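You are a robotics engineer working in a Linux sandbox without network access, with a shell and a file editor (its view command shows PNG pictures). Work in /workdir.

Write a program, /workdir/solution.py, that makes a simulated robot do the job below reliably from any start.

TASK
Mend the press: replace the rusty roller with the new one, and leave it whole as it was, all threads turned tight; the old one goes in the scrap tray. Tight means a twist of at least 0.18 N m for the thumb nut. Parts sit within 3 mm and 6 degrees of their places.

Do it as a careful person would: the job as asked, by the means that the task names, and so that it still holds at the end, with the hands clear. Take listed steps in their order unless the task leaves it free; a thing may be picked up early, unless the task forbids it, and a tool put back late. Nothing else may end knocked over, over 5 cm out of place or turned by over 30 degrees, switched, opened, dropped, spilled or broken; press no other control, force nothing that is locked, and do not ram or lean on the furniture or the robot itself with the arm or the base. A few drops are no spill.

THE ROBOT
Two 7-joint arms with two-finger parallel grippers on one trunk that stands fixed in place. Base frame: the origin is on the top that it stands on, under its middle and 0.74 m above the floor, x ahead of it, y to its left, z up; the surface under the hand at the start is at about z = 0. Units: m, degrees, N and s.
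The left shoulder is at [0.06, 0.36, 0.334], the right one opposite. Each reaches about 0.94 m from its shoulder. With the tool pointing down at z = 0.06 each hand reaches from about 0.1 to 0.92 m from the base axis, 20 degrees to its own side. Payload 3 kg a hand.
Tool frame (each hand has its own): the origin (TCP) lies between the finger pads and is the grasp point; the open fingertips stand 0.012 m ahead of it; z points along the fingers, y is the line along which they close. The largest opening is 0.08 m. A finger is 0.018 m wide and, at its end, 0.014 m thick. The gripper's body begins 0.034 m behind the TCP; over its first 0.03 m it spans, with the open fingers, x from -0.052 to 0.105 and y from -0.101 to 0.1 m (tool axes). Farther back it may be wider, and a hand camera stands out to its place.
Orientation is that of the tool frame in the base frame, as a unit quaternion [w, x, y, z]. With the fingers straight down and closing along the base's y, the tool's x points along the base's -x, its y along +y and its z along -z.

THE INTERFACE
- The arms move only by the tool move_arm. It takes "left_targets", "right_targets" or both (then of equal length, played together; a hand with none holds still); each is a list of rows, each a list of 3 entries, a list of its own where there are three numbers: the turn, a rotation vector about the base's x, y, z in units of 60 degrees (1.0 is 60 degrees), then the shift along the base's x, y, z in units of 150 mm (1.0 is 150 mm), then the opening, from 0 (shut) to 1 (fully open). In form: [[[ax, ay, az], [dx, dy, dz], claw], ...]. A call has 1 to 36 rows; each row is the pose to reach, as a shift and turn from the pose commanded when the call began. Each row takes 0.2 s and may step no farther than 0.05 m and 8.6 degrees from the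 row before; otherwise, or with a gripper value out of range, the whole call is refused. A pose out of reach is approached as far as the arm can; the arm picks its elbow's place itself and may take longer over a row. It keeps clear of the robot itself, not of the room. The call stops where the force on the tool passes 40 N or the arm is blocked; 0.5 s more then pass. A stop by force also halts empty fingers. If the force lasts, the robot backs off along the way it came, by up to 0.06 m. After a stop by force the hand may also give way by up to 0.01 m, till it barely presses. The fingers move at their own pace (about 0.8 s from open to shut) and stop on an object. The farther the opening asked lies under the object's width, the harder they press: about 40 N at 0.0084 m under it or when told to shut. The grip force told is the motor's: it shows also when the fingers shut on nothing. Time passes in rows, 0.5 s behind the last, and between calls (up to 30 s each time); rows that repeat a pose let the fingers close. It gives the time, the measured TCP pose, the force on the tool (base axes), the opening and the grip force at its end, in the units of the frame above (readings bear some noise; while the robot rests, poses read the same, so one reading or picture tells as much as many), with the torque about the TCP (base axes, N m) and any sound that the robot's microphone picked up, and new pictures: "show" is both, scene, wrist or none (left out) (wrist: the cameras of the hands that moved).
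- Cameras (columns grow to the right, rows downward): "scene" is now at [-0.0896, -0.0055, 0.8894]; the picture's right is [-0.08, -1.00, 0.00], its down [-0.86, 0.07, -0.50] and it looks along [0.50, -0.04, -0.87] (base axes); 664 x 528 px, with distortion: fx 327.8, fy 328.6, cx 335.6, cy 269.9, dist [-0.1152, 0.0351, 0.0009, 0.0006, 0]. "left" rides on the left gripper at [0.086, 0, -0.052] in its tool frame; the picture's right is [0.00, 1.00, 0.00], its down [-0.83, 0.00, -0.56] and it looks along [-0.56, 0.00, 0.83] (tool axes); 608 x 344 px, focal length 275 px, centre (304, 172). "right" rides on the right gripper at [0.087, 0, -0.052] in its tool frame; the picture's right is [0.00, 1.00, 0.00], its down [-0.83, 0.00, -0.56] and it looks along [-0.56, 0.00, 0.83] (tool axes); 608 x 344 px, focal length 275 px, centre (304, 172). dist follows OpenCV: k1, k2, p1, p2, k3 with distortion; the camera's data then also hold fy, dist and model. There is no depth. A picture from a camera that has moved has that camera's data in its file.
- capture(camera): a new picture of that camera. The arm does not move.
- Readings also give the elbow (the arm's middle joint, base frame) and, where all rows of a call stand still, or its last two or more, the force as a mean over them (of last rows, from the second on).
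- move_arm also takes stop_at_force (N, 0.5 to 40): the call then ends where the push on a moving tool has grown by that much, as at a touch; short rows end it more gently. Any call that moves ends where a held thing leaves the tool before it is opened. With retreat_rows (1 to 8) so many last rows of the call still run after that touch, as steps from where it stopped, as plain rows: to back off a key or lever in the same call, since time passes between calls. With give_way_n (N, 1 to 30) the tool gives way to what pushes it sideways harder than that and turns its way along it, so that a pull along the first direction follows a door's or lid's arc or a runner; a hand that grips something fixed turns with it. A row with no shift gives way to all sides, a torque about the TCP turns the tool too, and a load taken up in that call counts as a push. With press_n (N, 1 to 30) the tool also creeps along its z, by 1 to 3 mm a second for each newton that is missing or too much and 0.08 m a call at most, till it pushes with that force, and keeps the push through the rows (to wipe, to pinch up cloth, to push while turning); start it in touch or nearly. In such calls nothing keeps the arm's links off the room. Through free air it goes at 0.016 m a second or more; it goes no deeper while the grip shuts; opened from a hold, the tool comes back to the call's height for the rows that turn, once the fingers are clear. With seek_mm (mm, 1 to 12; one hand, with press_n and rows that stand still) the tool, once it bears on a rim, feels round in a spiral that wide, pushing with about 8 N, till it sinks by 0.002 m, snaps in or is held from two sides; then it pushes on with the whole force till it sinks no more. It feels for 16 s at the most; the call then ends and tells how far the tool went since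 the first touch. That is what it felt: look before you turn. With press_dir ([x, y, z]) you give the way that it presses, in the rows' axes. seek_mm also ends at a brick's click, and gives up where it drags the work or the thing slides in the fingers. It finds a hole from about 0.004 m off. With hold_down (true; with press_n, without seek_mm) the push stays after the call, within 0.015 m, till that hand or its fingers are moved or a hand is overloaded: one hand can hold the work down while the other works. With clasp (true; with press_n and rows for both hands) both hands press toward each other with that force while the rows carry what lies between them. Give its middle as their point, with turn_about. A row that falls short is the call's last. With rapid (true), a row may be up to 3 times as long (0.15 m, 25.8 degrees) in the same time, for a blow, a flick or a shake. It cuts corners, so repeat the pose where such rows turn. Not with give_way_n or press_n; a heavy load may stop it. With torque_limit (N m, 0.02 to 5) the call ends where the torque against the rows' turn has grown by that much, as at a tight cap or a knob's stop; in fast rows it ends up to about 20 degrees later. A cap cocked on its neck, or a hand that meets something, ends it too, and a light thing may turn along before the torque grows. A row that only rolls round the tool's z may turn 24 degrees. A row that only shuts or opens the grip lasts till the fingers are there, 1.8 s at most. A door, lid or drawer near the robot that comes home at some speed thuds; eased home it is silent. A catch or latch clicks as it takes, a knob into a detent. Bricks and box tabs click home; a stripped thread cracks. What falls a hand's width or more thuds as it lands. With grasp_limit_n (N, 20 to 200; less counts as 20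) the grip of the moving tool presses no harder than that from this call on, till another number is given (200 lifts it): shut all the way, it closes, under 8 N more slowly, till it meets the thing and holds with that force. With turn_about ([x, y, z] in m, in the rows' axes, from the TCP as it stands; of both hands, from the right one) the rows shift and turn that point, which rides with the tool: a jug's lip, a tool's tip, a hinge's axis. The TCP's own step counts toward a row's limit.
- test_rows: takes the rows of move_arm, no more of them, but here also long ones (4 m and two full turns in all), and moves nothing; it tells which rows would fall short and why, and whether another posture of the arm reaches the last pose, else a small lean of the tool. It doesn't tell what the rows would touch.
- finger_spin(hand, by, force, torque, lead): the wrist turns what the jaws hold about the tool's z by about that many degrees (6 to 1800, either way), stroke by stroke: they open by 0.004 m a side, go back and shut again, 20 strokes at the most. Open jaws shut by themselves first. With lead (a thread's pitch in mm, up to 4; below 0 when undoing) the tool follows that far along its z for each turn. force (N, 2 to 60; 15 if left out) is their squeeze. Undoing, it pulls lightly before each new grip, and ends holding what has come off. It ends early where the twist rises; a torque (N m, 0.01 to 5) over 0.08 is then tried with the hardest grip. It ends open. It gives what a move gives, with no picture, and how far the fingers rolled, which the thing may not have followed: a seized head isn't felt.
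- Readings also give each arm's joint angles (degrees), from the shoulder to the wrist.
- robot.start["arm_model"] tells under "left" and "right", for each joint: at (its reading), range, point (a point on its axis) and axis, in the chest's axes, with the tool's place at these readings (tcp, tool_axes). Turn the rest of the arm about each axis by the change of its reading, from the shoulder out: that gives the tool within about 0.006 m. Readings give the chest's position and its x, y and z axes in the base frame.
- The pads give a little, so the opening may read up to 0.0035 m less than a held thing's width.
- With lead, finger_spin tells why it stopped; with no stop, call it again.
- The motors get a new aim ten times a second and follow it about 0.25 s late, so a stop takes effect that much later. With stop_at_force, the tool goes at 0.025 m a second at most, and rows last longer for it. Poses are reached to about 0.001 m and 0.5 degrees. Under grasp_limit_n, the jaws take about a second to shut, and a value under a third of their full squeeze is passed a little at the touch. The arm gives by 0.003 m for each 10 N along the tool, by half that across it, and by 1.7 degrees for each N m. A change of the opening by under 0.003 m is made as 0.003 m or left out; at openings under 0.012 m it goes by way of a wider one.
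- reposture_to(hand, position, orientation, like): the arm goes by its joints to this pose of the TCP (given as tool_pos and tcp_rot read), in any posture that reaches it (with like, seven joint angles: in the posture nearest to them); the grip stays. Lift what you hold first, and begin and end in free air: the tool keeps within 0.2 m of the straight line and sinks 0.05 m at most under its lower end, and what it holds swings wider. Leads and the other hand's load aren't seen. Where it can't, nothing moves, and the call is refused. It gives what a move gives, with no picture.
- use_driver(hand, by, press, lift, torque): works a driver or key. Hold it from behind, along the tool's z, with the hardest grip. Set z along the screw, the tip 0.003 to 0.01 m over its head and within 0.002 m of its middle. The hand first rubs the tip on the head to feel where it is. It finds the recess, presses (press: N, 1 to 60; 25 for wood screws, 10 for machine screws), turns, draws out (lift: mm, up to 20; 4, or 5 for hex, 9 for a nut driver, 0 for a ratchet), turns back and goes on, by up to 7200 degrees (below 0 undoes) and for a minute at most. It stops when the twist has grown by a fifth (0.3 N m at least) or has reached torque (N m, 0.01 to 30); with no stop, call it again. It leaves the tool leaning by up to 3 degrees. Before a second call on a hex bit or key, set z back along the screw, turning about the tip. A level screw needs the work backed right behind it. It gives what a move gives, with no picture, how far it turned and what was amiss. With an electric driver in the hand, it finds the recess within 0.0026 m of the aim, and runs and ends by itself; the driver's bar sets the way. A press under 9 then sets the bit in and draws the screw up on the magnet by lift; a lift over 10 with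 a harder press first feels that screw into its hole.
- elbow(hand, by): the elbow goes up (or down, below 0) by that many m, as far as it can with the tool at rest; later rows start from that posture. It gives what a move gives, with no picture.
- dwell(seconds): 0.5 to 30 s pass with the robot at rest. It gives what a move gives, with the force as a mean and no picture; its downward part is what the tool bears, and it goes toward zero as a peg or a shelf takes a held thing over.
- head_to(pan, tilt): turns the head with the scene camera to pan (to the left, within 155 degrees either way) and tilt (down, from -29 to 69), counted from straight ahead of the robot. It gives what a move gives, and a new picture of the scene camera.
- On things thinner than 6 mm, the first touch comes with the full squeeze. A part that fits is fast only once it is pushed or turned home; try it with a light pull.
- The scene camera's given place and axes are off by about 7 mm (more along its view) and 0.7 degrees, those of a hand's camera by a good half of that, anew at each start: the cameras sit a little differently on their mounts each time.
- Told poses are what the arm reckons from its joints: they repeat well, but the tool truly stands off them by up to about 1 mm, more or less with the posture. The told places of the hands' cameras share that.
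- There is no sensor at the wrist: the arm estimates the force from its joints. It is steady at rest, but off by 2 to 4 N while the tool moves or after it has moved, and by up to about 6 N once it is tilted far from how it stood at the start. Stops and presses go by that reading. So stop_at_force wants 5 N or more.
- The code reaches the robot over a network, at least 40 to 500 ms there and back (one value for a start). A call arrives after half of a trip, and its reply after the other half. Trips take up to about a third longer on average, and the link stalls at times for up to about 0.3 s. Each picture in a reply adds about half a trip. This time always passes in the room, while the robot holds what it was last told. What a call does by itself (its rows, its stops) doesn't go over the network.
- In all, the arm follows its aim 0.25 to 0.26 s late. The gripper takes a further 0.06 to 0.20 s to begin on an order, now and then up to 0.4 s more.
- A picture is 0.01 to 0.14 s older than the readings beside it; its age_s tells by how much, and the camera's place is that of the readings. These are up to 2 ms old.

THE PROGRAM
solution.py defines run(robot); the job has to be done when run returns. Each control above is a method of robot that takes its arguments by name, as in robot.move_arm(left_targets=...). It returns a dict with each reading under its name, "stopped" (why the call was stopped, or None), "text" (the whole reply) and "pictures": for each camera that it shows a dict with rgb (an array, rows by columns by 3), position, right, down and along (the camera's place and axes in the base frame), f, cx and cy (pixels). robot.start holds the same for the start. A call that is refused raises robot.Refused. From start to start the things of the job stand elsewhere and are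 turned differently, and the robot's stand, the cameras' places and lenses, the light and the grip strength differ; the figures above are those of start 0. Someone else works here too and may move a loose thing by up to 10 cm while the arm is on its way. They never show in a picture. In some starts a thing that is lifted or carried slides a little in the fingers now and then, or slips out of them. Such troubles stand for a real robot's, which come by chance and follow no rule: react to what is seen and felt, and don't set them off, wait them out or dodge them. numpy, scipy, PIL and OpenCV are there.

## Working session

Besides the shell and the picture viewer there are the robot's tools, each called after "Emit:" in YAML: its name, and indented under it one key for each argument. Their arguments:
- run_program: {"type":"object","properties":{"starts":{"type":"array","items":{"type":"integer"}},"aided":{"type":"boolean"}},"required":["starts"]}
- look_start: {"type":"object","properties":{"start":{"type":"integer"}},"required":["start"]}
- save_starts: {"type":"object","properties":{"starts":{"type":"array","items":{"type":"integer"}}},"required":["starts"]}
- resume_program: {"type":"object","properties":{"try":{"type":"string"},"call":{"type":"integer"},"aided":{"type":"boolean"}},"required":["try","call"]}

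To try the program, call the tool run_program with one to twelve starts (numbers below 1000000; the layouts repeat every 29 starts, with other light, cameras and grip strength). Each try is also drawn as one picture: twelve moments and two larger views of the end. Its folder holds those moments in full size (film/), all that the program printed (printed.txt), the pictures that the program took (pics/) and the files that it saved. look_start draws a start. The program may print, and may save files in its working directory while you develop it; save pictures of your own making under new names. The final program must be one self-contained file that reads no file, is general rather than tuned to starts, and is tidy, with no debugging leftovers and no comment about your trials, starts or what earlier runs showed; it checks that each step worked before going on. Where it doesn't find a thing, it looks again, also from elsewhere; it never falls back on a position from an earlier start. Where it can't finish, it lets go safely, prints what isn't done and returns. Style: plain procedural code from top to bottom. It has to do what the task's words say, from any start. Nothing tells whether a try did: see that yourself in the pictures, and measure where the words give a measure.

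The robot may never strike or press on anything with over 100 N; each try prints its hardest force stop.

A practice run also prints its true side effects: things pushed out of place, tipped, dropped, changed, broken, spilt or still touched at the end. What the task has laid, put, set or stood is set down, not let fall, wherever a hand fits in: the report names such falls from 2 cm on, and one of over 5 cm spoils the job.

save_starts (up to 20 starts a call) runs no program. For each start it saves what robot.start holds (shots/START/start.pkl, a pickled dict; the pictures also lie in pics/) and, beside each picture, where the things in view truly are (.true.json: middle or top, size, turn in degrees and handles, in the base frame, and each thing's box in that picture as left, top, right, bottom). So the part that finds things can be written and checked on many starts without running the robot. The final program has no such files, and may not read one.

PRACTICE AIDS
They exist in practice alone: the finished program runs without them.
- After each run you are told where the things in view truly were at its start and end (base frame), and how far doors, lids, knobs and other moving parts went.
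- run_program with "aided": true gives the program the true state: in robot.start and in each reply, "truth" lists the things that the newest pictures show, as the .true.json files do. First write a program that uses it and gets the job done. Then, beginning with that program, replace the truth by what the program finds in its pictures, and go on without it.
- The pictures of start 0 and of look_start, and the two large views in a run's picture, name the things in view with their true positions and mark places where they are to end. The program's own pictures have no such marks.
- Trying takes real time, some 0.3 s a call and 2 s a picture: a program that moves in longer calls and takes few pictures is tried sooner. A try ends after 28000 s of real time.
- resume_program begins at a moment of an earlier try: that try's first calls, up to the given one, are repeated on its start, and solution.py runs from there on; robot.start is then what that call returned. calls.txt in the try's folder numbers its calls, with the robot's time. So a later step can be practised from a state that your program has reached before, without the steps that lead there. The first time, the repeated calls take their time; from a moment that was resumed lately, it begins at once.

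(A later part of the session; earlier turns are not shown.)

View /workdir/v/m.png

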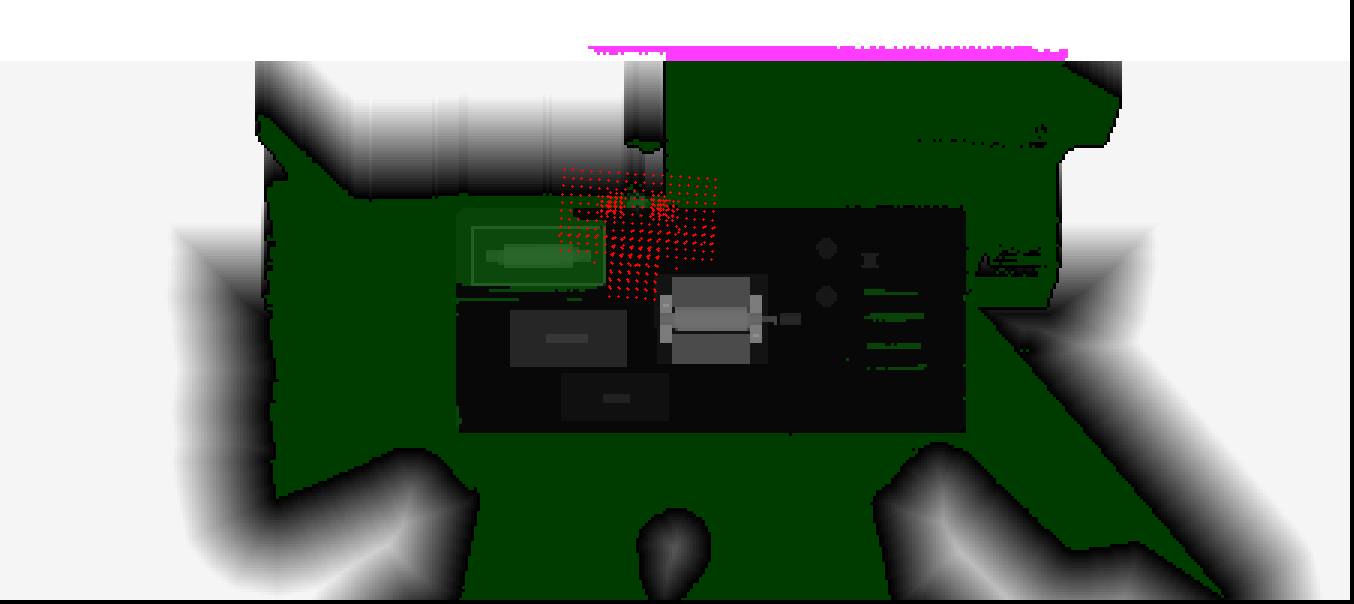

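```bash
cd /workdir && ls && wc -l src/* && cat dev/build.py && cat src/a_head.py
```

```text
dev
pics
runs
shots
solution.py
src
start0
v
  320 src/a_head.py
  347 src/b_vision.py
  197 src/c_motion.py
  190 src/d_look.py
  423 src/e_task.py
 1477 total
"""build.py [final] [stop=N] [resume=runs/x/ckNN.pkl] [fault=file]"""
import sys, glob, pickle
o = dict(a.split('=') if '=' in a else (a, 1) for a in sys.argv[1:])
s = ''.join(open(f).read() for f in sorted(glob.glob('/workdir/src/*.py')))
if 'final' not in o:
    s += open('/workdir/dev/trace.py').read()
    r = o.get('resume') and '/workdir/' + o['resume']
    s += '_STOP = %s; _RESUME = %r; _FAULT = None\n' % (o.get('stop', 99), r)
    if r: print('resume at call', pickle.load(open(r, 'rb'))[0])
    if 'fault' in o: s += open('/workdir/dev/' + o['fault']).read()
open('/workdir/solution.py', 'w').write(s); compile(s, 'solution.py', 'exec'); print(len(s.split('\n')), 'lines')
"""Mend the die press: take it apart, change the roller, and put it together again.

Every thing is modelled by boxes and rods. The hand cameras find a thing by its colours and fit
its edges; the arms take it, carry it, feel it into its seat and look whether it sits there.
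Lengths are in metres and angles in radians, except where a name or a comment says otherwise.
"""
from contextlib import suppress
from types import SimpleNamespace

import cv2
import numpy as np
from scipy.spatial import ConvexHull
from scipy.spatial.transform import Rotation

MM, DEG = 0.001, np.pi / 180
X, Y, Z = np.eye(3)
TEAL, RED, YELLOW, RUST, WHITE, STEEL, BLACK, WOOD, OTHER = range(9)
SIDES = {'right': -1, 'left': 1}
MAT = 9 * MM        # thickness of the mat on the table
CELL = 4 * MM       # grid of the table's map
HOVER = 0.06        # height from which a thing is looked at before it is taken
GAPE = 15 * MM      # by how much the fingers open wider than a thing that they go round
TIGHT = 0.3         # N m
BACKSWING = 75 * DEG  # how far from its middle the wrist begins a stroke on a thumb nut

# By how much three shifts and three turns may be off.
FLAT = np.array([4 * MM, 4 * MM, 0, 0, 0, 4 * DEG])
FREE = np.array([4 * MM] * 3 + [6 * DEG] * 3)
HELD = np.array([1.5 * MM, 0.5 * MM, 3 * MM, 0.5 * DEG, 3 * DEG, 0.5 * DEG])
SHIFTED = np.array([5 * MM] * 3 + [0] * 3)

inv, norm = np.linalg.inv, np.linalg.norm
job = SimpleNamespace()


class Setback(Exception):
    """A step did not work, but it can be begun again."""


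class NoView(Setback):
    """The hand's camera cannot be brought to a place."""


class GiveUp(Exception):
    """The job cannot be finished."""


# ---------------------------------------------------------------- geometry

def pose(place=(0, 0, 0), turn=(0, 0, 0)):
    """The 4 x 4 matrix (or stack of them) for a place and a rotation vector."""
    place, turn = np.broadcast_arrays(np.array(place, float), np.array(turn, float))
    out = np.zeros(place.shape[:-1] + (4, 4))
    out[..., :3, :3] = Rotation.from_rotvec(turn.copy()).as_matrix()
    out[..., :3, 3], out[..., 3, 3] = place, 1
    return out


def nudged(start, shift=(0, 0, 0), turn=(0, 0, 0)):
    """A pose shifted, and turned about its own origin, in base axes."""
    out = pose(turn=turn) @ start
    out[..., :3, 3] = start[..., :3, 3] + shift
    return out


def aim(place, yaw=0.0, pitch=0.0):
    """A tool pose with the fingers down, leaning about the line of the jaws and turned about the vertical."""
    return pose(place, yaw * Z) @ pose(turn=np.multiply.outer(np.pi + pitch, Y))


def apply(frame, points):
    """Points carried by a pose, or by each of a stack of poses."""
    return points @ frame[..., :3, :3].swapaxes(-1, -2) + (frame[:, None, :3, 3] if frame.ndim > 2 else frame[:3, 3])


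def between(first, second):
    """The shift and the rotation vector that lead from one pose to another."""
    turn = Rotation.from_matrix(second[:3, :3] @ first[:3, :3].T).as_rotvec()
    return second[:3, 3] - first[:3, 3], turn


def box(colour, x, y, z):
    """A solid from three ranges in millimetres."""
    low, high = np.array([x, y, z], float).T * MM
    return colour, (low + high) / 2, abs(high - low) / 2, None


def rod(colour, axis, middle, radius, half_length):
    """A cylinder along one of the axes, in millimetres."""
    half = np.where(np.arange(3) == axis, half_length, radius) * MM
    return colour, np.array(middle) * MM, half, axis


def within(solids, points, margin=0.0):
    """Which of the points lie inside the solids, grown by the margin."""
    found = np.zeros(len(points), bool)
    for _, middle, half, axis in solids:
        off = points - middle
        inside = (abs(off) < half + margin).all(1)
        if axis is not None:
            inside &= norm(np.delete(off, axis, 1), axis=1) < half[axis - 1] + margin
        found |= inside
    return found


def cast(things, origins, rays, shrink=0.0):
    """How far along each ray the first solid lies, and its colour."""
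    origins, rays = np.broadcast_arrays(origins, rays)
    depth, colours = np.full(len(rays), np.inf), np.full(len(rays), OTHER)
    lengths = norm(rays, axis=1)
    for thing in things:
        aside = norm(np.cross(apply(thing.pose, thing.middle) - origins, rays), axis=1)
        near = np.flatnonzero(aside < thing.radius * lengths)
        start, ray = apply(inv(thing.pose), origins[near]), rays[near] @ thing.pose[:3, :3] + 1e-12
        for colour, middle, half, axis in thing.solids:
            half, off = half - shrink, start - middle
            one, two = (-half - off) / ray, (half - off) / ray
            enter, leave = np.minimum(one, two).max(1), np.maximum(one, two).min(1)
            if axis is not None:
                off, flat = np.delete(off, axis, 1), np.delete(ray, axis, 1)
                a, b = (flat * flat).sum(1), (off * flat).sum(1)
                root = b * b - a * ((off * off).sum(1) - half[axis - 1] ** 2)
                enter = np.maximum(enter, (-b - np.sqrt(abs(root))) / a)
                leave = np.where(root > 0, np.minimum(leave, (-b + np.sqrt(abs(root))) / a), -1)
            hit = (leave > enter) & (enter > 0) & (enter < depth[near])
            depth[near[hit]], colours[near[hit]] = enter[hit], colour
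    return depth, colours


def spread(half, spacing):
    """Evenly spaced values between -half and half, as a column."""
    count = max(2, int(2 * half / spacing))
    return ((np.arange(count) + 0.5) * 2 / count - 1)[:, None] * half


def creases(solids, spacing):
    """Points on the sharp edges of joined solids, and the edges' directions there."""
    axes, rows = np.eye(3), []
    for _, middle, half, axis in solids:
        for k in range(3) if axis is None else [axis]:
            u, v, w = axes[k - 2], axes[k - 1], axes[k]
            for a in (-1, 1):
                if axis is None:
                    run = middle + spread(0.9 * half[k], spacing) * w
                    rows += [np.broadcast_arrays(run + (a * u + b * v) * half, w, a * u, b * v)
                             for b in (-1, 1)]
                else:
                    angle = spread(np.pi, min(0.8, spacing / half[k - 1]))
                    out = np.cos(angle) * u + np.sin(angle) * v
                    rows += [np.broadcast_arrays(middle + (out + a * w) * half, np.cross(w, out), out, a * w)]
    points, along, one, two = (np.vstack(column) for column in zip(*rows))
    beyond, left, right = (within(solids, points + 0.2 * MM * way) for way in (one + two, one - two, two - one))
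    sharp = np.where(beyond, left != right, left == right)
    return points[sharp], along[sharp]


def skin(thing, spacing):
    """Points on a thing as seen from its six sides, the side that each faces, and its colour."""
    rows = []
    for k in range(3):
        first, second = (spread(thing.half[k - i], spacing) * np.eye(3)[k - i] for i in (1, 2))
        sheet = (first[:, None] + second).reshape(-1, 3) + thing.middle
        for side in (np.eye(3)[k], -np.eye(3)[k]):
            depth, colours = cast([thing], sheet + side, -side)
            hit = depth < np.inf
            rows.append((sheet[hit] + (1 - depth[hit, None]) * side, np.tile(side, (hit.sum(), 1)), colours[hit]))
    columns = [np.concatenate(column) for column in zip(*rows)]
    order = np.random.default_rng(0).permutation(len(columns[0]))
    return [column[order] for column in columns]


def shape(solids, at=np.eye(4)):
    """Solids with a pose and their bounds."""
    low = np.min([middle - half for _, middle, half, _ in solids], 0)
    high = np.max([middle + half for _, middle, half, _ in solids], 0)
    return SimpleNamespace(solids=solids, pose=at, middle=(low + high) / 2, half=(high - low) / 2,
                           radius=norm(high - low) / 2)


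def model(name, solids, round_about=None, **traits):
    """A thing that can be looked for. Its pose is None while it is unseen or sits on the press.

    round_about is the axis of a round thing; twins are the turns after which it looks the same.
    """
    thing = shape(solids, None)
    thing.name, thing.round_about, thing.lost, thing.seated = name, round_about, False, False
    thing.creases = creases(solids, 1.2 * MM + thing.radius / 25)
    thing.skin = skin(shape(solids), thing.radius / 8)
    thing.twins = pose(turn=[0 * Z, np.pi * Z])
    if round_about is not None:
        spins = pose(turn=np.arange(360)[:, None] * DEG * np.eye(3)[round_about])
        thing.twins = (thing.twins[:, None] @ spins).reshape(-1, 4, 4)
    vars(thing).update({'faces': 1, **traits})
    return thing


def centre(thing):
    return apply(thing.pose, thing.middle)


def lowest(thing, place):
    """The height of a thing's lowest point at a pose, or at each of a stack of poses."""
    return apply(place, thing.creases[0])[..., 2].min(-1)


def upright(thing, place):
    """The cosine of a thing's lean at a pose, or at each of a stack of poses. A roller may lie rolled."""
    return np.hypot(place[..., 2, 0], place[..., 2, 2]) if thing.round_about == 1 else place[..., 2, 2]


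def nearest(thing, place, like):
    """Of the poses in which a thing looks the same as at place, the one that is turned most like another."""
    options = place @ thing.twins
    return options[np.einsum('nij,ij->n', options[:, :3, :3], like[:3, :3]).argmax()]


def apart(thing, first, second):
    """By how much two poses of a thing differ at its far ends."""
    shift, turn = between(first, nearest(thing, second, first))
    return norm(shift) + thing.radius * norm(turn)


# ---------------------------------------------------------------- the things of the job

def part(name, solids, seat, grip, rim, entry=0, faces=6, seated=True, **traits):
    """A removable part, in millimetres and degrees.

    seat: its place on the press. grip: for work on the press, the height on it where the fingers close,
    the hand's turn there and its width between them. rim: how far over its seat it can first touch the
    press on its way down. entry: how far over its seat it comes to rest unscrewed. faces: on how many
    sides it can lie.
    """
    height, jaws, width = np.array(grip) * (MM, DEG, MM)
    return model(name, solids, seat=pose(np.array(seat) * MM), grip=aim(height * Z, jaws), width=width,
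                 rim=rim * MM, entry=entry * MM, faces=faces, seated=seated, **traits)


def roller(name, colour, seated):
    solids = [rod(colour, 1, (0, 0, 0), 15.9, 46.5), rod(STEEL, 1, (0, 0, 0), 10, 52.3),
              rod(STEEL, 1, (0, 0, 0), 7.3, 68.8)]
    return part(name, solids, (0, 0, 93), (3, 90, 32), 40, faces=1, seated=seated, round_about=1)


def press_model():
    """The press with the parts that sit on it."""
    solids = [box(TEAL, (-60, 60), (-74.5, 74.5), (0, 11.5)), rod(STEEL, 1, (0, 0, 56), 15.7, 50),
              rod(STEEL, 1, (0, -76, 56), 4, 9), box(STEEL, (-6, 6), (-89, -84), (20, 62)),
              rod(WHITE, 1, (0, -105, 26), 7, 14)]
    for s in (-1, 1):
        solids += [box(TEAL, (-32, 32), (53 * s, 67 * s), (11.5, 85.5)),
                   box(TEAL, (8, 32), (53 * s, 67 * s), (85.5, 122)),
                   box(TEAL, (-32, -8), (53 * s, 67 * s), (85.5, 122)),
                   box(WHITE, (18 * s, 58 * s), (-53, 53), (68, 71)),
                   rod(STEEL, 2, (20 * s, 60 * s, 133), 3, 11)]
    solids += [(colour, middle + thing.seat[:3, 3], half, axis)
               for thing in job.parts if thing.seated for colour, middle, half, axis in thing.solids]
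    return model('press', solids)


def make_things():
    cover = [box(TEAL, (-37.5, 37.5), (-77.5, 77.5), (29, 32)), box(WHITE, (-7, 7), (-27.5, 27.5), (32, 50))]
    cover += [box(TEAL, (34.5 * s, 37.5 * s), (-77.5, 77.5), (0, 32)) for s in (-1, 1)]
    cover += [box(TEAL, (-37.5, 37.5), (74.5 * s, 77.5 * s), (0, 32)) for s in (-1, 1)]
    plate = [box(WHITE, (-32, 32), (-72, 72), (0, 8)), box(BLACK, (-6.5, 6.5), (-18.5, 18.5), (8, 26))]
    nut = [rod(RED, 2, (0, 0, 10), 13.15, 6), rod(STEEL, 2, (0, 0, 2), 7, 2)]
    block = [box(YELLOW, (-7.5, 7.5), (-7.5, 7.5), (0, 22))]
    block += [box(YELLOW, (-12, 12), (7.5 * s, 10.3 * s), (5.5, 22)) for s in (-1, 1)]
    tray = [box(YELLOW, (-40, 40), (-90, 90), (0, 4))]
    tray += [box(YELLOW, (37 * s, 40 * s), (-90, 90), (4, 28)) for s in (-1, 1)]
    tray += [box(YELLOW, (-37, 37), (87 * s, 90 * s), (4, 28)) for s in (-1, 1)]
    job.cover = part('cover', cover, (0, 0, 122), (46, 90, 14), 25)
    job.plate = part('top plate', plate, (0, 0, 122.5), (21.5, 90, 14), 22)
    job.nuts = [part(f'{side} thumb nut', nut, (20 * s, 60 * s, 130), (16, 90, 27), 14, entry=6, round_about=2)
                for side, s in SIDES.items()]
    job.blocks = [part(f'{side} bearing block', block, (0, 60 * s, 100), (23, 0, 21), 23) for side, s in SIDES.items()]
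    job.old, job.new = roller('rusty roller', RUST, True), roller('new roller', STEEL, False)
    job.parts = [job.cover, job.plate, *job.nuts, *job.blocks, job.old, job.new]
    job.press, job.tray = press_model(), model('scrap tray', tray)
    straight = (abs(job.tray.creases[0][:, :2]) < job.tray.half[:2] - 9 * MM).any(1)
    job.tray.creases = [column[straight] for column in job.tray.creases]


def set_seated(thing, seated):
    """Makes a part a piece of the press, or a thing of its own again."""
    thing.seated, thing.pose = seated, None if seated else job.press.pose @ thing.seat
    vars(job.press).update(vars(press_model()), pose=job.press.pose)


def known(*besides):
    """The loose things whose places are known."""
    return [thing for thing in [job.press, job.tray, *job.parts]
            if thing.pose is not None and not any(thing is other for other in besides)]


def fingers(tool, gap):
    """The two fingers, as far as they can hide something from the hand's camera."""
    g = gap / 2 / MM
    pads = [box(BLACK, (-11, 11), (g * s, (g + 16) * s), (-40, 13)) for s in (-1, 1)]
    links = [box(WHITE, (-12, 12), ((g + 8) * s, (g + 40) * s), (-50, -4)) for s in (-1, 1)]
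    return shape(pads + links, tool)


def pads_model():
    """The rubber pads on the wide open fingers, with their sharp outer edges."""
    pads = model('pads', [box(BLACK, x, (42 * s, y * s), (-5.3, 9.9))
                          for x, y in (((-8.75, 8.75), 48.75), ((7, 8.75), 49.65)) for s in (-1, 1)])
    points, along = creases(pads.solids, 0.7 * MM)
    outer = abs(points[:, 1]) > 43 * MM
    pads.creases = points[outer], along[outer]
    return pads


def hand_points(gap):
    """Points on the fingers, the gripper's body, its camera and the wrist, for an opening or for each of many."""
    body = [np.mgrid[-52:40:9j, -101:101:18j, -100:-34:2j], np.mgrid[40:108:7j, -30:30:6j, -75:-34:2j],
            np.mgrid[-55:55:3j, -55:55:3j, -160:-100:3j], np.mgrid[-100:100:6j, -100:100:6j, -270:-160:3j]]
    finger = [np.mgrid[-9:9:4j, 0:14:3j, -10:12:2j], np.mgrid[-10:10:4j, 0:26:4j, -34:-10:2j]]
    body, finger = (np.hstack([grid.reshape(3, -1) for grid in grids]).T * MM for grids in (body, finger))
    sides = np.repeat([0, 0.5, -0.5], [len(body), len(finger), len(finger)])
    return np.vstack([body, finger, finger * (1, -1, 1)]) + np.multiply.outer(gap, sides[:, None] * Y)
```

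```bash
cd /workdir && cat src/b_vision.py
```

```text
# ---------------------------------------------------------------- seeing

def ramp(values, zero, one):
    return np.clip((values - zero) / (one - zero), 0, 1)


def colour_maps(image):
    """For each pixel and colour, from 0 to 1, how well they match. Light counts from that of the mat."""
    light = image.max(2)
    plain = light - image.min(2) < 0.19 * light
    mat = np.clip(np.median(np.r_[light[plain & (light < 95)], 60]), 35, 85)
    white = np.median(np.vstack([image[plain & (light > 1.7 * mat)], np.ones(3)]), 0)
    hue, strength, light = cv2.split(cv2.cvtColor(np.float32(image * white.mean() / white / mat), cv2.COLOR_RGB2HSV))
    teal, red, yellow, rust, wood = (ramp(abs((hue - middle + 180) % 360 - 180), width + 4, width - 4)
                                     for middle, width in ((178, 26), (355, 13), (42, 15), (18, 11), (38, 18)))
    return np.dstack([teal * ramp(strength, 0.25, 0.4), red * ramp(strength, 0.35, 0.5),
                      yellow * ramp(strength, 0.5, 0.62), rust * ramp(strength, 0.25, 0.4),
                      ramp(strength, 0.24, 0.16) * ramp(light, 1.2, 1.6),
                      ramp(strength, 0.3, 0.18) * (0.35 + 0.65 * ramp(light, 1.15, 1.5)),
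                      ramp(strength, 0.45, 0.3) * ramp(light, 1.75, 1.35),
                      wood * ramp(strength, 0.18, 0.26) * ramp(light, 1.1, 1.5), np.zeros_like(hue)])


def make_view(picture, tool, near):
    """A picture of the hand's camera, with the tool's pose and the shapes that ride with the hand."""
    image = cv2.GaussianBlur(picture['rgb'].astype(np.float32), (0, 0), 0.7)
    return SimpleNamespace(picture=picture, image=image, colours=colour_maps(image), tool=tool, near=near,
                           hand=job.hand, f=picture['f'], centre=np.array([picture['cx'], picture['cy']]) - 0.5,
                           size=np.array(image.shape[1::-1]))


def camera(view):
    return view.tool @ job.mounts[view.hand]


def others_in(view, thing=None):
    """All that is known to be in a picture besides a thing."""
    return known(thing, job.held) + [other for other in view.near if not thing or other.solids is not thing.solids]


def project(view, points):
    """The pixels of points, their depths, and which of them lie in the picture."""
    local = apply(inv(camera(view)), points)
    pixels = local[..., :2] / np.maximum(local[..., 2:], MM) * view.f + view.centre
    return pixels, local[..., 2], ((pixels > 2) & (pixels < view.size - 3)).all(-1)


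def sight(view, pixels):
    """The camera's place, and the rays through pixels, one unit deep."""
    eye = camera(view)
    return eye[:3, 3], np.c_[(pixels - view.centre) / view.f, np.ones(len(pixels))] @ eye[:3, :3].T


def sample(image, pixels):
    """Interpolated values at a two-dimensional array of pixels."""
    pixels = pixels.astype(np.float32)
    return cv2.remap(image, pixels[..., 0], pixels[..., 1], cv2.INTER_LINEAR, borderMode=cv2.BORDER_REPLICATE)


def unhidden(view, points, scene):
    eye = camera(view)[:3, 3]
    return project(view, points)[2] & (cast(scene, eye, points - eye, 0.3 * MM)[0] > 1)


def outline(thing, eye):
    """Points on a thing's sharp edges and on the flanks of its rods, and the edges' directions."""
    rows, eye = [thing.creases], apply(inv(thing.pose), eye)
    for _, middle, half, axis in thing.solids:
        if axis is not None:
            along = np.eye(3)[axis]
            toward = (eye - middle) * (1 - along)
            lean = min(1, half[axis - 1] / norm(toward))
            for side in (-1, 1):
                out = (lean * toward + side * np.sqrt(1 - lean ** 2) * np.cross(along, toward)) / norm(toward)
                points = middle + out * half + spread(0.9 * half[axis], 3 * MM) * along
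                points = points[~within(thing.solids, points + 0.2 * MM * out)]
                rows.append((points, np.tile(along, (len(points), 1))))
    points, along = (np.vstack(column) for column in zip(*rows))
    return apply(thing.pose, points), along @ thing.pose[:3, :3].T


def find_edges(view, thing, reach):
    """Looks for each visible edge point of a thing within reach pixels of where it should be."""
    scene = others_in(view, thing) + [thing]
    points, along = outline(thing, camera(view)[:3, 3])
    seen = unhidden(view, points, scene)
    if seen.sum() < 4:
        return None
    points, pixels = points[seen], project(view, points[seen])[0]
    run = project(view, points + 0.1 * MM * along[seen])[0] - pixels
    run /= norm(run, axis=1)[:, None] + 1e-12
    across = run[:, ::-1] * (1, -1)
    steps = np.arange(-reach - 2, reach + 2.1, 0.5)
    lines = pixels[:, None] + steps[:, None] * across[:, None]
    profile = np.mean([sample(view.image, lines + k * run[:, None]) for k in (-1.5, 0, 1.5)], 0)
    slope = norm(profile[:, 5:-3] - profile[:, 3:-5], axis=2)
    contrast = slope / (profile[:, 4:-4].mean(2) + 30)
    index = np.arange(len(points))
    maps = view.colours[tuple(np.clip(lines.round().astype(int), 0, view.size - 1).T[::-1])].transpose(1, 0, 2)
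    before, after = (cast(scene, *sight(view, pixels + k * across))[1] for k in (-1.5, 1.5))
    fitting = 1.0
    for part_of_line, own, facing in ((maps[:, :-8], before, after), (maps[:, 8:], after, before)):
        fitting = fitting * np.where(own[:, None] == OTHER, 1 - part_of_line[index, :, facing],
                                     part_of_line[index, :, own])
    merit = contrast / (contrast + 0.1) * (0.4 + 0.6 * fitting)
    peaks = (slope[:, 1:-1] >= slope[:, :-2]) * (slope[:, 1:-1] > slope[:, 2:])
    best = (merit[:, 1:-1] * peaks * np.exp(-(steps[5:-5] / reach) ** 2)).argmax(1) + 1
    low, peak, high = (slope[index, best + k] for k in (-1, 0, 1))
    offset = steps[best + 4] + 0.25 * np.clip((low - high) / np.minimum(low - 2 * peak + high, -1e-6), -1, 1)
    weight = peaks.any(1) * ramp(contrast[index, best], 0.025, 0.1) * (0.4 + 0.6 * fitting[index, best])
    return SimpleNamespace(points=points, pixels=pixels, across=across, merit=merit, offset=offset,
                           weight=weight, border=before != after)


def vote(views, thing, slack, axes):
    """Moves a thing to that of many poses nearby where its edges meet those in the pictures best."""
    start = thing.pose
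    for scale, reach in ((1.2, 30), (0.4, 14), (0.15, 8)):
        poses, votes, count = scatter(thing.pose, slack * scale, 1500, axes), 0, 1
        for view in views:
            edges = find_edges(view, thing, reach)
            if edges is not None:
                own = apply(inv(thing.pose), edges.points)
                pixels = project(view, apply(poses, own))[0]
                steps = (((pixels - edges.pixels) * edges.across).sum(2) + reach) * 2
                merit = cv2.blur(edges.merit, (reach // 4 * 2 - 1, 1))
                votes += merit[np.arange(len(own)), np.clip(steps.round().astype(int), 0, 4 * reach)].sum(1)
                count += len(own)
        turns = Rotation.from_matrix(poses[:, :3, :3] @ start[:3, :3].T).as_rotvec()
        strain = np.c_[(poses[:, :3, 3] - start[:3, 3]) @ axes, turns @ axes] / (slack + 1e-6)
        thing.pose = poses[np.argmax(votes / count - 0.008 * (strain ** 2).sum(1))]


def fit(views, thing, slack, axes=np.eye(3), mount_slack=0.0, reaches=(4, 3, 2)):
    """Moves a thing, and with mount_slack turns the camera about the tool centre, till the edges agree.

    slack tells by how much each of three shifts and three turns, in the given axes, may be off.
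    """
    slack, total = np.r_[slack, [mount_slack] * 3], np.zeros(9)
    for reach in reaches:
        rows, offsets, weights = [np.zeros((0, 9))], [[]], [[]]
        for view in views:
            eye, edges = camera(view), find_edges(view, thing, reach)
            if edges is not None:
                local = apply(inv(eye), edges.points)
                pull = np.c_[edges.across, -(edges.across * local[:, :2]).sum(1) / local[:, 2]] * view.f / local[:, 2:]
                push = pull @ eye[:3, :3].T
                rows.append(slack * np.c_[push @ axes, np.cross(edges.points - thing.pose[:3, 3], push) @ axes,
                                          np.cross(view.tool[:3, 3] - edges.points, push) @ view.tool[:3, :3]])
                offsets.append(edges.offset), weights.append(edges.weight)
        rows, offsets, weights = np.vstack(rows), np.concatenate(offsets), np.concatenate(weights)
        step = np.zeros(9)
        for width in np.geomspace(reach, reach / 4, 8):
            weighted = rows.T * weights / (1 + ((offsets - rows @ step) / width) ** 2)
            step = np.linalg.solve(weighted @ rows + np.eye(9), weighted @ offsets - total)
        total += step
        shift, turn, swivel = (step * slack).reshape(3, 3)
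        thing.pose = nudged(thing.pose, axes @ shift, axes @ turn)
        job.mounts[job.hand] = pose(turn=swivel) @ job.mounts[job.hand]


def agreement(views, thing):
    """From 0 to 1, how well the pictures show the thing where it is thought to be."""
    inner = apply(thing.pose, thing.middle + thing.half / 2 * [[1, 1, 0], [1, -1, 0], [-1, 1, 0], [-1, -1, 0]])
    if any(within(other.solids, apply(inv(other.pose), inner)).sum() > 2 for other in known(thing)):
        return 0
    if lowest(thing, thing.pose) < on_map(job.floor, inner).min() - 5 * MM:
        return 0
    sums = np.full(5, 1e-9)
    for view in views:
        points, sides, colours = thing.skin
        points = apply(thing.pose, points)
        area = np.maximum(0, ((camera(view)[:3, 3] - points) * (sides @ thing.pose[:3, :3].T)).sum(1))
        seen = unhidden(view, points, others_in(view, thing) + [thing])
        column, row = project(view, points[seen])[0].round().astype(int).T
        sums[:3] += area.sum(), area[seen].sum(), area[seen] @ view.colours[row, column, colours[seen]]
        edges = find_edges(view, thing, 3)
        if edges is not None:
            count = np.where(edges.border, 1, 0.3)
            sums[3:] += count.sum(), count @ (ramp(edges.weight, 0, 0.6) * ramp(abs(edges.offset), 1.8, 0.8))
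    whole, visible, coloured, expected, found = sums
    return ramp(visible / whole, 0.03, 0.12) * ramp(coloured / visible, 0.2, 0.75) * found / expected


def evidence(view, thing):
    """Per pixel and colour, how much better the thing explains it than what else is known there."""
    pixels = np.dstack(np.meshgrid(*(np.arange(0, n, 2) for n in view.size)))
    depth, behind = cast(others_in(view, thing), *sight(view, pixels.reshape(-1, 2)))
    maps = view.colours[::2, ::2]
    behind = behind.reshape(maps.shape[:2] + (1,))
    explained = np.take_along_axis(maps, behind, 2)
    width = int(thing.radius * view.f / camera(view)[2, 3]) + 6
    around = cv2.blur(maps * (behind == OTHER), (width, width))
    return maps - np.maximum(explained, 0.3 + 0.5 * around), depth.reshape(maps.shape[:2])


def rate(thing, poses, views, proofs, count):
    """How much of the pictures each of many poses of a thing would explain."""
    points, sides, colours = (column[:count] for column in thing.skin)
    sides = sides * ((sides @ thing.skin[1].T > 0).sum(1) / (sides @ sides.T > 0).sum(1))[:, None]
    scores = np.zeros(len(poses))
    for view, (gain, depth) in zip(views, proofs):
        for k in range(0, len(poses), 2000):
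            local = (inv(camera(view)) @ poses[k:k + 2000]).astype(np.float32)
            x, y, z = (local[:, :3, :3] @ points.T.astype(np.float32) + local[:, :3, 3:]).transpose(1, 0, 2)
            z = np.maximum(z, MM)
            eye = -np.einsum('nji,nj->ni', local[:, :3, :3], local[:, :3, 3])
            area = np.maximum(0, eye @ sides.T - (points * sides).sum(1)) / norm(eye, axis=1)[:, None]
            column, row = (((w / z * view.f + c) / 2).round().astype(int) for w, c in zip((x, y), view.centre))
            seen = (column >= 0) & (column < depth.shape[1]) & (row >= 0) & (row < depth.shape[0])
            column, row = column * seen, row * seen
            scores[k:k + 2000] += (area * seen * (z < depth[row, column] + 3 * MM) * gain[row, column, colours]).sum(1)
    return scores


def settle(views, thing, slack, axes=np.eye(3)):
    """Refines a pose that is nearly right, and gives its agreement."""
    vote(views, thing, slack, axes)
    fit(views, thing, slack, axes)
    return agreement(views, thing)


def afloat(thing, place):
    """How far over the table, or over a known thing, a thing would be at a pose."""
    points = apply(place, thing.creases[0])
    drops = cast(known(thing), points + 3 * MM * Z, -Z)[0] - 3 * MM
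    return np.minimum(drops, points[:, 2] - on_map(job.floor, points)).min()


def search(views, thing, guesses, slack, tries=5):
    """Refines a thing's pose and the most telling of many guessed ones. Leaves the best and gives its agreement."""
    proofs = [evidence(view, thing) for view in views]
    scores, found = rate(thing, guesses, views, proofs, 90), []
    if thing.pose is not None:
        found.append((settle(views, thing, slack), 1.1, thing.pose))
    for _ in range(tries):
        first = thing.pose = guesses[scores.argmax()]
        for scale in (1.5, 1, 0.5):
            near = scatter(thing.pose, FLAT * scale, 150)
            thing.pose = near[rate(thing, near, views, proofs, 400).argmax()]
        found.append((settle(views, thing, slack), 1, thing.pose))
        alike = np.einsum('nij,ij->n', guesses[:, :3, :3], first[:3, :3]) > 2.7
        scores[alike & (norm(guesses[:, :3, 3] - first[:3, 3], axis=1) < thing.radius / 2)] = -np.inf
    qualities, favour, poses = map(np.array, zip(*found))
    favour *= 1 - 0.3 * ramp(np.abs([afloat(thing, place) for place in poses]), 1.5 * MM, 4 * MM)
    best = np.argmax(qualities * favour * np.maximum(rate(thing, poses, views, proofs, 400), 1e-6) ** 0.7)
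    thing.pose = poses[best]
    return qualities[best]


def scatter(start, slack, count, axes=np.eye(3)):
    """A pose, followed by random ones around it."""
    moves = job.random.normal(size=(count, 6)) * slack
    moves[0] = 0
    return nudged(start, moves[:, :3] @ axes.T, moves[:, 3:] @ axes.T)


def lying(thing, place, reach, count, askew=0.0):
    """Random poses near a place, of a thing that rests on the mat or on something: on a face, or askew."""
    rests = pose(turn=np.array([0 * X, 2 * X, X, -X, Y, -Y]) * 90 * DEG)
    face = job.random.integers(thing.faces, size=count) * job.random.integers(2, size=count)
    leans = job.random.normal(size=(count, 3)) * (X + Y) * 25 * DEG * (job.random.random((count, 1)) < askew)
    poses = pose(turn=leans) @ pose(turn=job.random.uniform(-np.pi, np.pi, (count, 1)) * Z) @ rests[face]
    middles = np.c_[place[:2] + job.random.uniform(-reach, reach, (count, 2)), np.ones(count)]
    ground, below = on_map(job.floor, middles), 1 - cast(known(thing), middles, -Z)[0]
    middles[:, 2] = np.where(job.random.random(count) < 0.7, np.maximum(below, ground), ground)
    poses[:, :3, 3] = middles + (abs(poses[:, 2, :3]) @ thing.half)[:, None] * Z - poses[:, :3, :3] @ thing.middle
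    return poses[on_map(job.clutter, middles) < ground + 0.06]


def rolled(thing, level):
    """The poses of a thing rolled onto each of its sides and laid down there: level, or at its present lean."""
    rolls = pose(turn=[roll.as_rotvec() for roll in Rotation.create_group('O') if roll.apply(X).sum() > 0])
    middle = thing.pose @ pose(thing.middle)
    upward = middle[:3, abs(middle[2, :3]).argmax()]
    poses = nudged(middle, turn=level * upward[2] * np.cross(upward, Z)) @ rolls @ pose(-thing.middle)
    return np.array([nudged(place, -afloat(thing, place) * Z) for place in poses])


# ---------------------------------------------------------------- the map of the table

def blank_map():
    job.cells = np.mgrid[-0.2:1.0:CELL, -0.9:0.9:CELL, 0:1][..., 0].transpose(1, 2, 0)
    job.bare, job.open, job.mat = np.zeros((3, *job.cells.shape[:2]), bool)
    job.floor = job.clutter = np.full(job.cells.shape[:2], MAT)


def on_map(layer, points):
    index = ((points[..., :2] - job.cells[0, 0, :2]) / CELL).round().astype(int)
    index = np.clip(index, 0, np.array(layer.shape) - 1)
    return layer[index[..., 0], index[..., 1]]


def depth_in(region):
    """For each cell of a region, how far it lies from the region's edge."""
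    return cv2.distanceTransform(np.uint8(region), cv2.DIST_L2, 5) * CELL


def round_press(region):
    """The piece of a region that hangs together with the press's place."""
    _, labels = cv2.connectedComponents(np.uint8(region))
    return labels == on_map(labels, centre(job.press))


def map_table(views):
    """Notes where the pictures show bare mat or table.

    Whatever covers the rest may be steep and tall. Behind the press it may be a board that leans back,
    and beyond the table's far edge there may be a wall.
    """
    ground = job.press.pose[2, 3]
    points = job.cells.reshape(-1, 3) + ground * Z
    for view in views:
        seen = np.flatnonzero(unhidden(view, points, others_in(view)))
        column, row = project(view, points[seen])[0].round().astype(int).T
        job.bare.flat[seen] = view.colours[row, column, BLACK] > 0.7
        job.open.flat[seen] |= view.colours[row, column, WOOD] > 0.6
    taken = tops(job.held) > -np.inf
    if not job.mat.any():
        patch = cv2.findNonZero(np.uint8(round_press(depth_in(job.bare | taken) > 2 * CELL)))
        corners = np.int32(cv2.boxPoints(cv2.minAreaRect(patch)).round())
        job.mat = depth_in(cv2.fillConvexPoly(np.ones(taken.shape, np.uint8), corners, 0)) <= 2 * CELL
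        job.floor = np.where(job.mat, ground, ground - MAT)
    job.bare &= job.mat
    table = round_press(depth_in(~(job.mat | job.open | taken)) <= CELL)
    job.open &= table
    ahead = job.cells[..., 0]
    behind = ahead - np.maximum.accumulate(np.where(table | (ahead < centre(job.press)[0]), ahead, -1))
    job.clutter = job.floor + np.minimum(2 * np.maximum(depth_in(~table), behind), 0.26)
    job.clutter[ahead > np.percentile(ahead[table], 99) - 0.01] = 2


def tops(*besides):
    """For each cell, the height of the known thing that stands there."""
    return 1 - cast(known(*besides), job.cells.reshape(-1, 3) + Z, -Z)[0].reshape(job.cells.shape[:2])


def skyline(*besides):
    return np.maximum(tops(*besides), job.clutter)


def clash(tools, gap, heights):
    """For each of a stack of tool poses, how deep the hand would reach into what stands on the table."""
    points = apply(tools, hand_points(gap))
    return (on_map(heights, points) - points[..., 2]).max(1)
```

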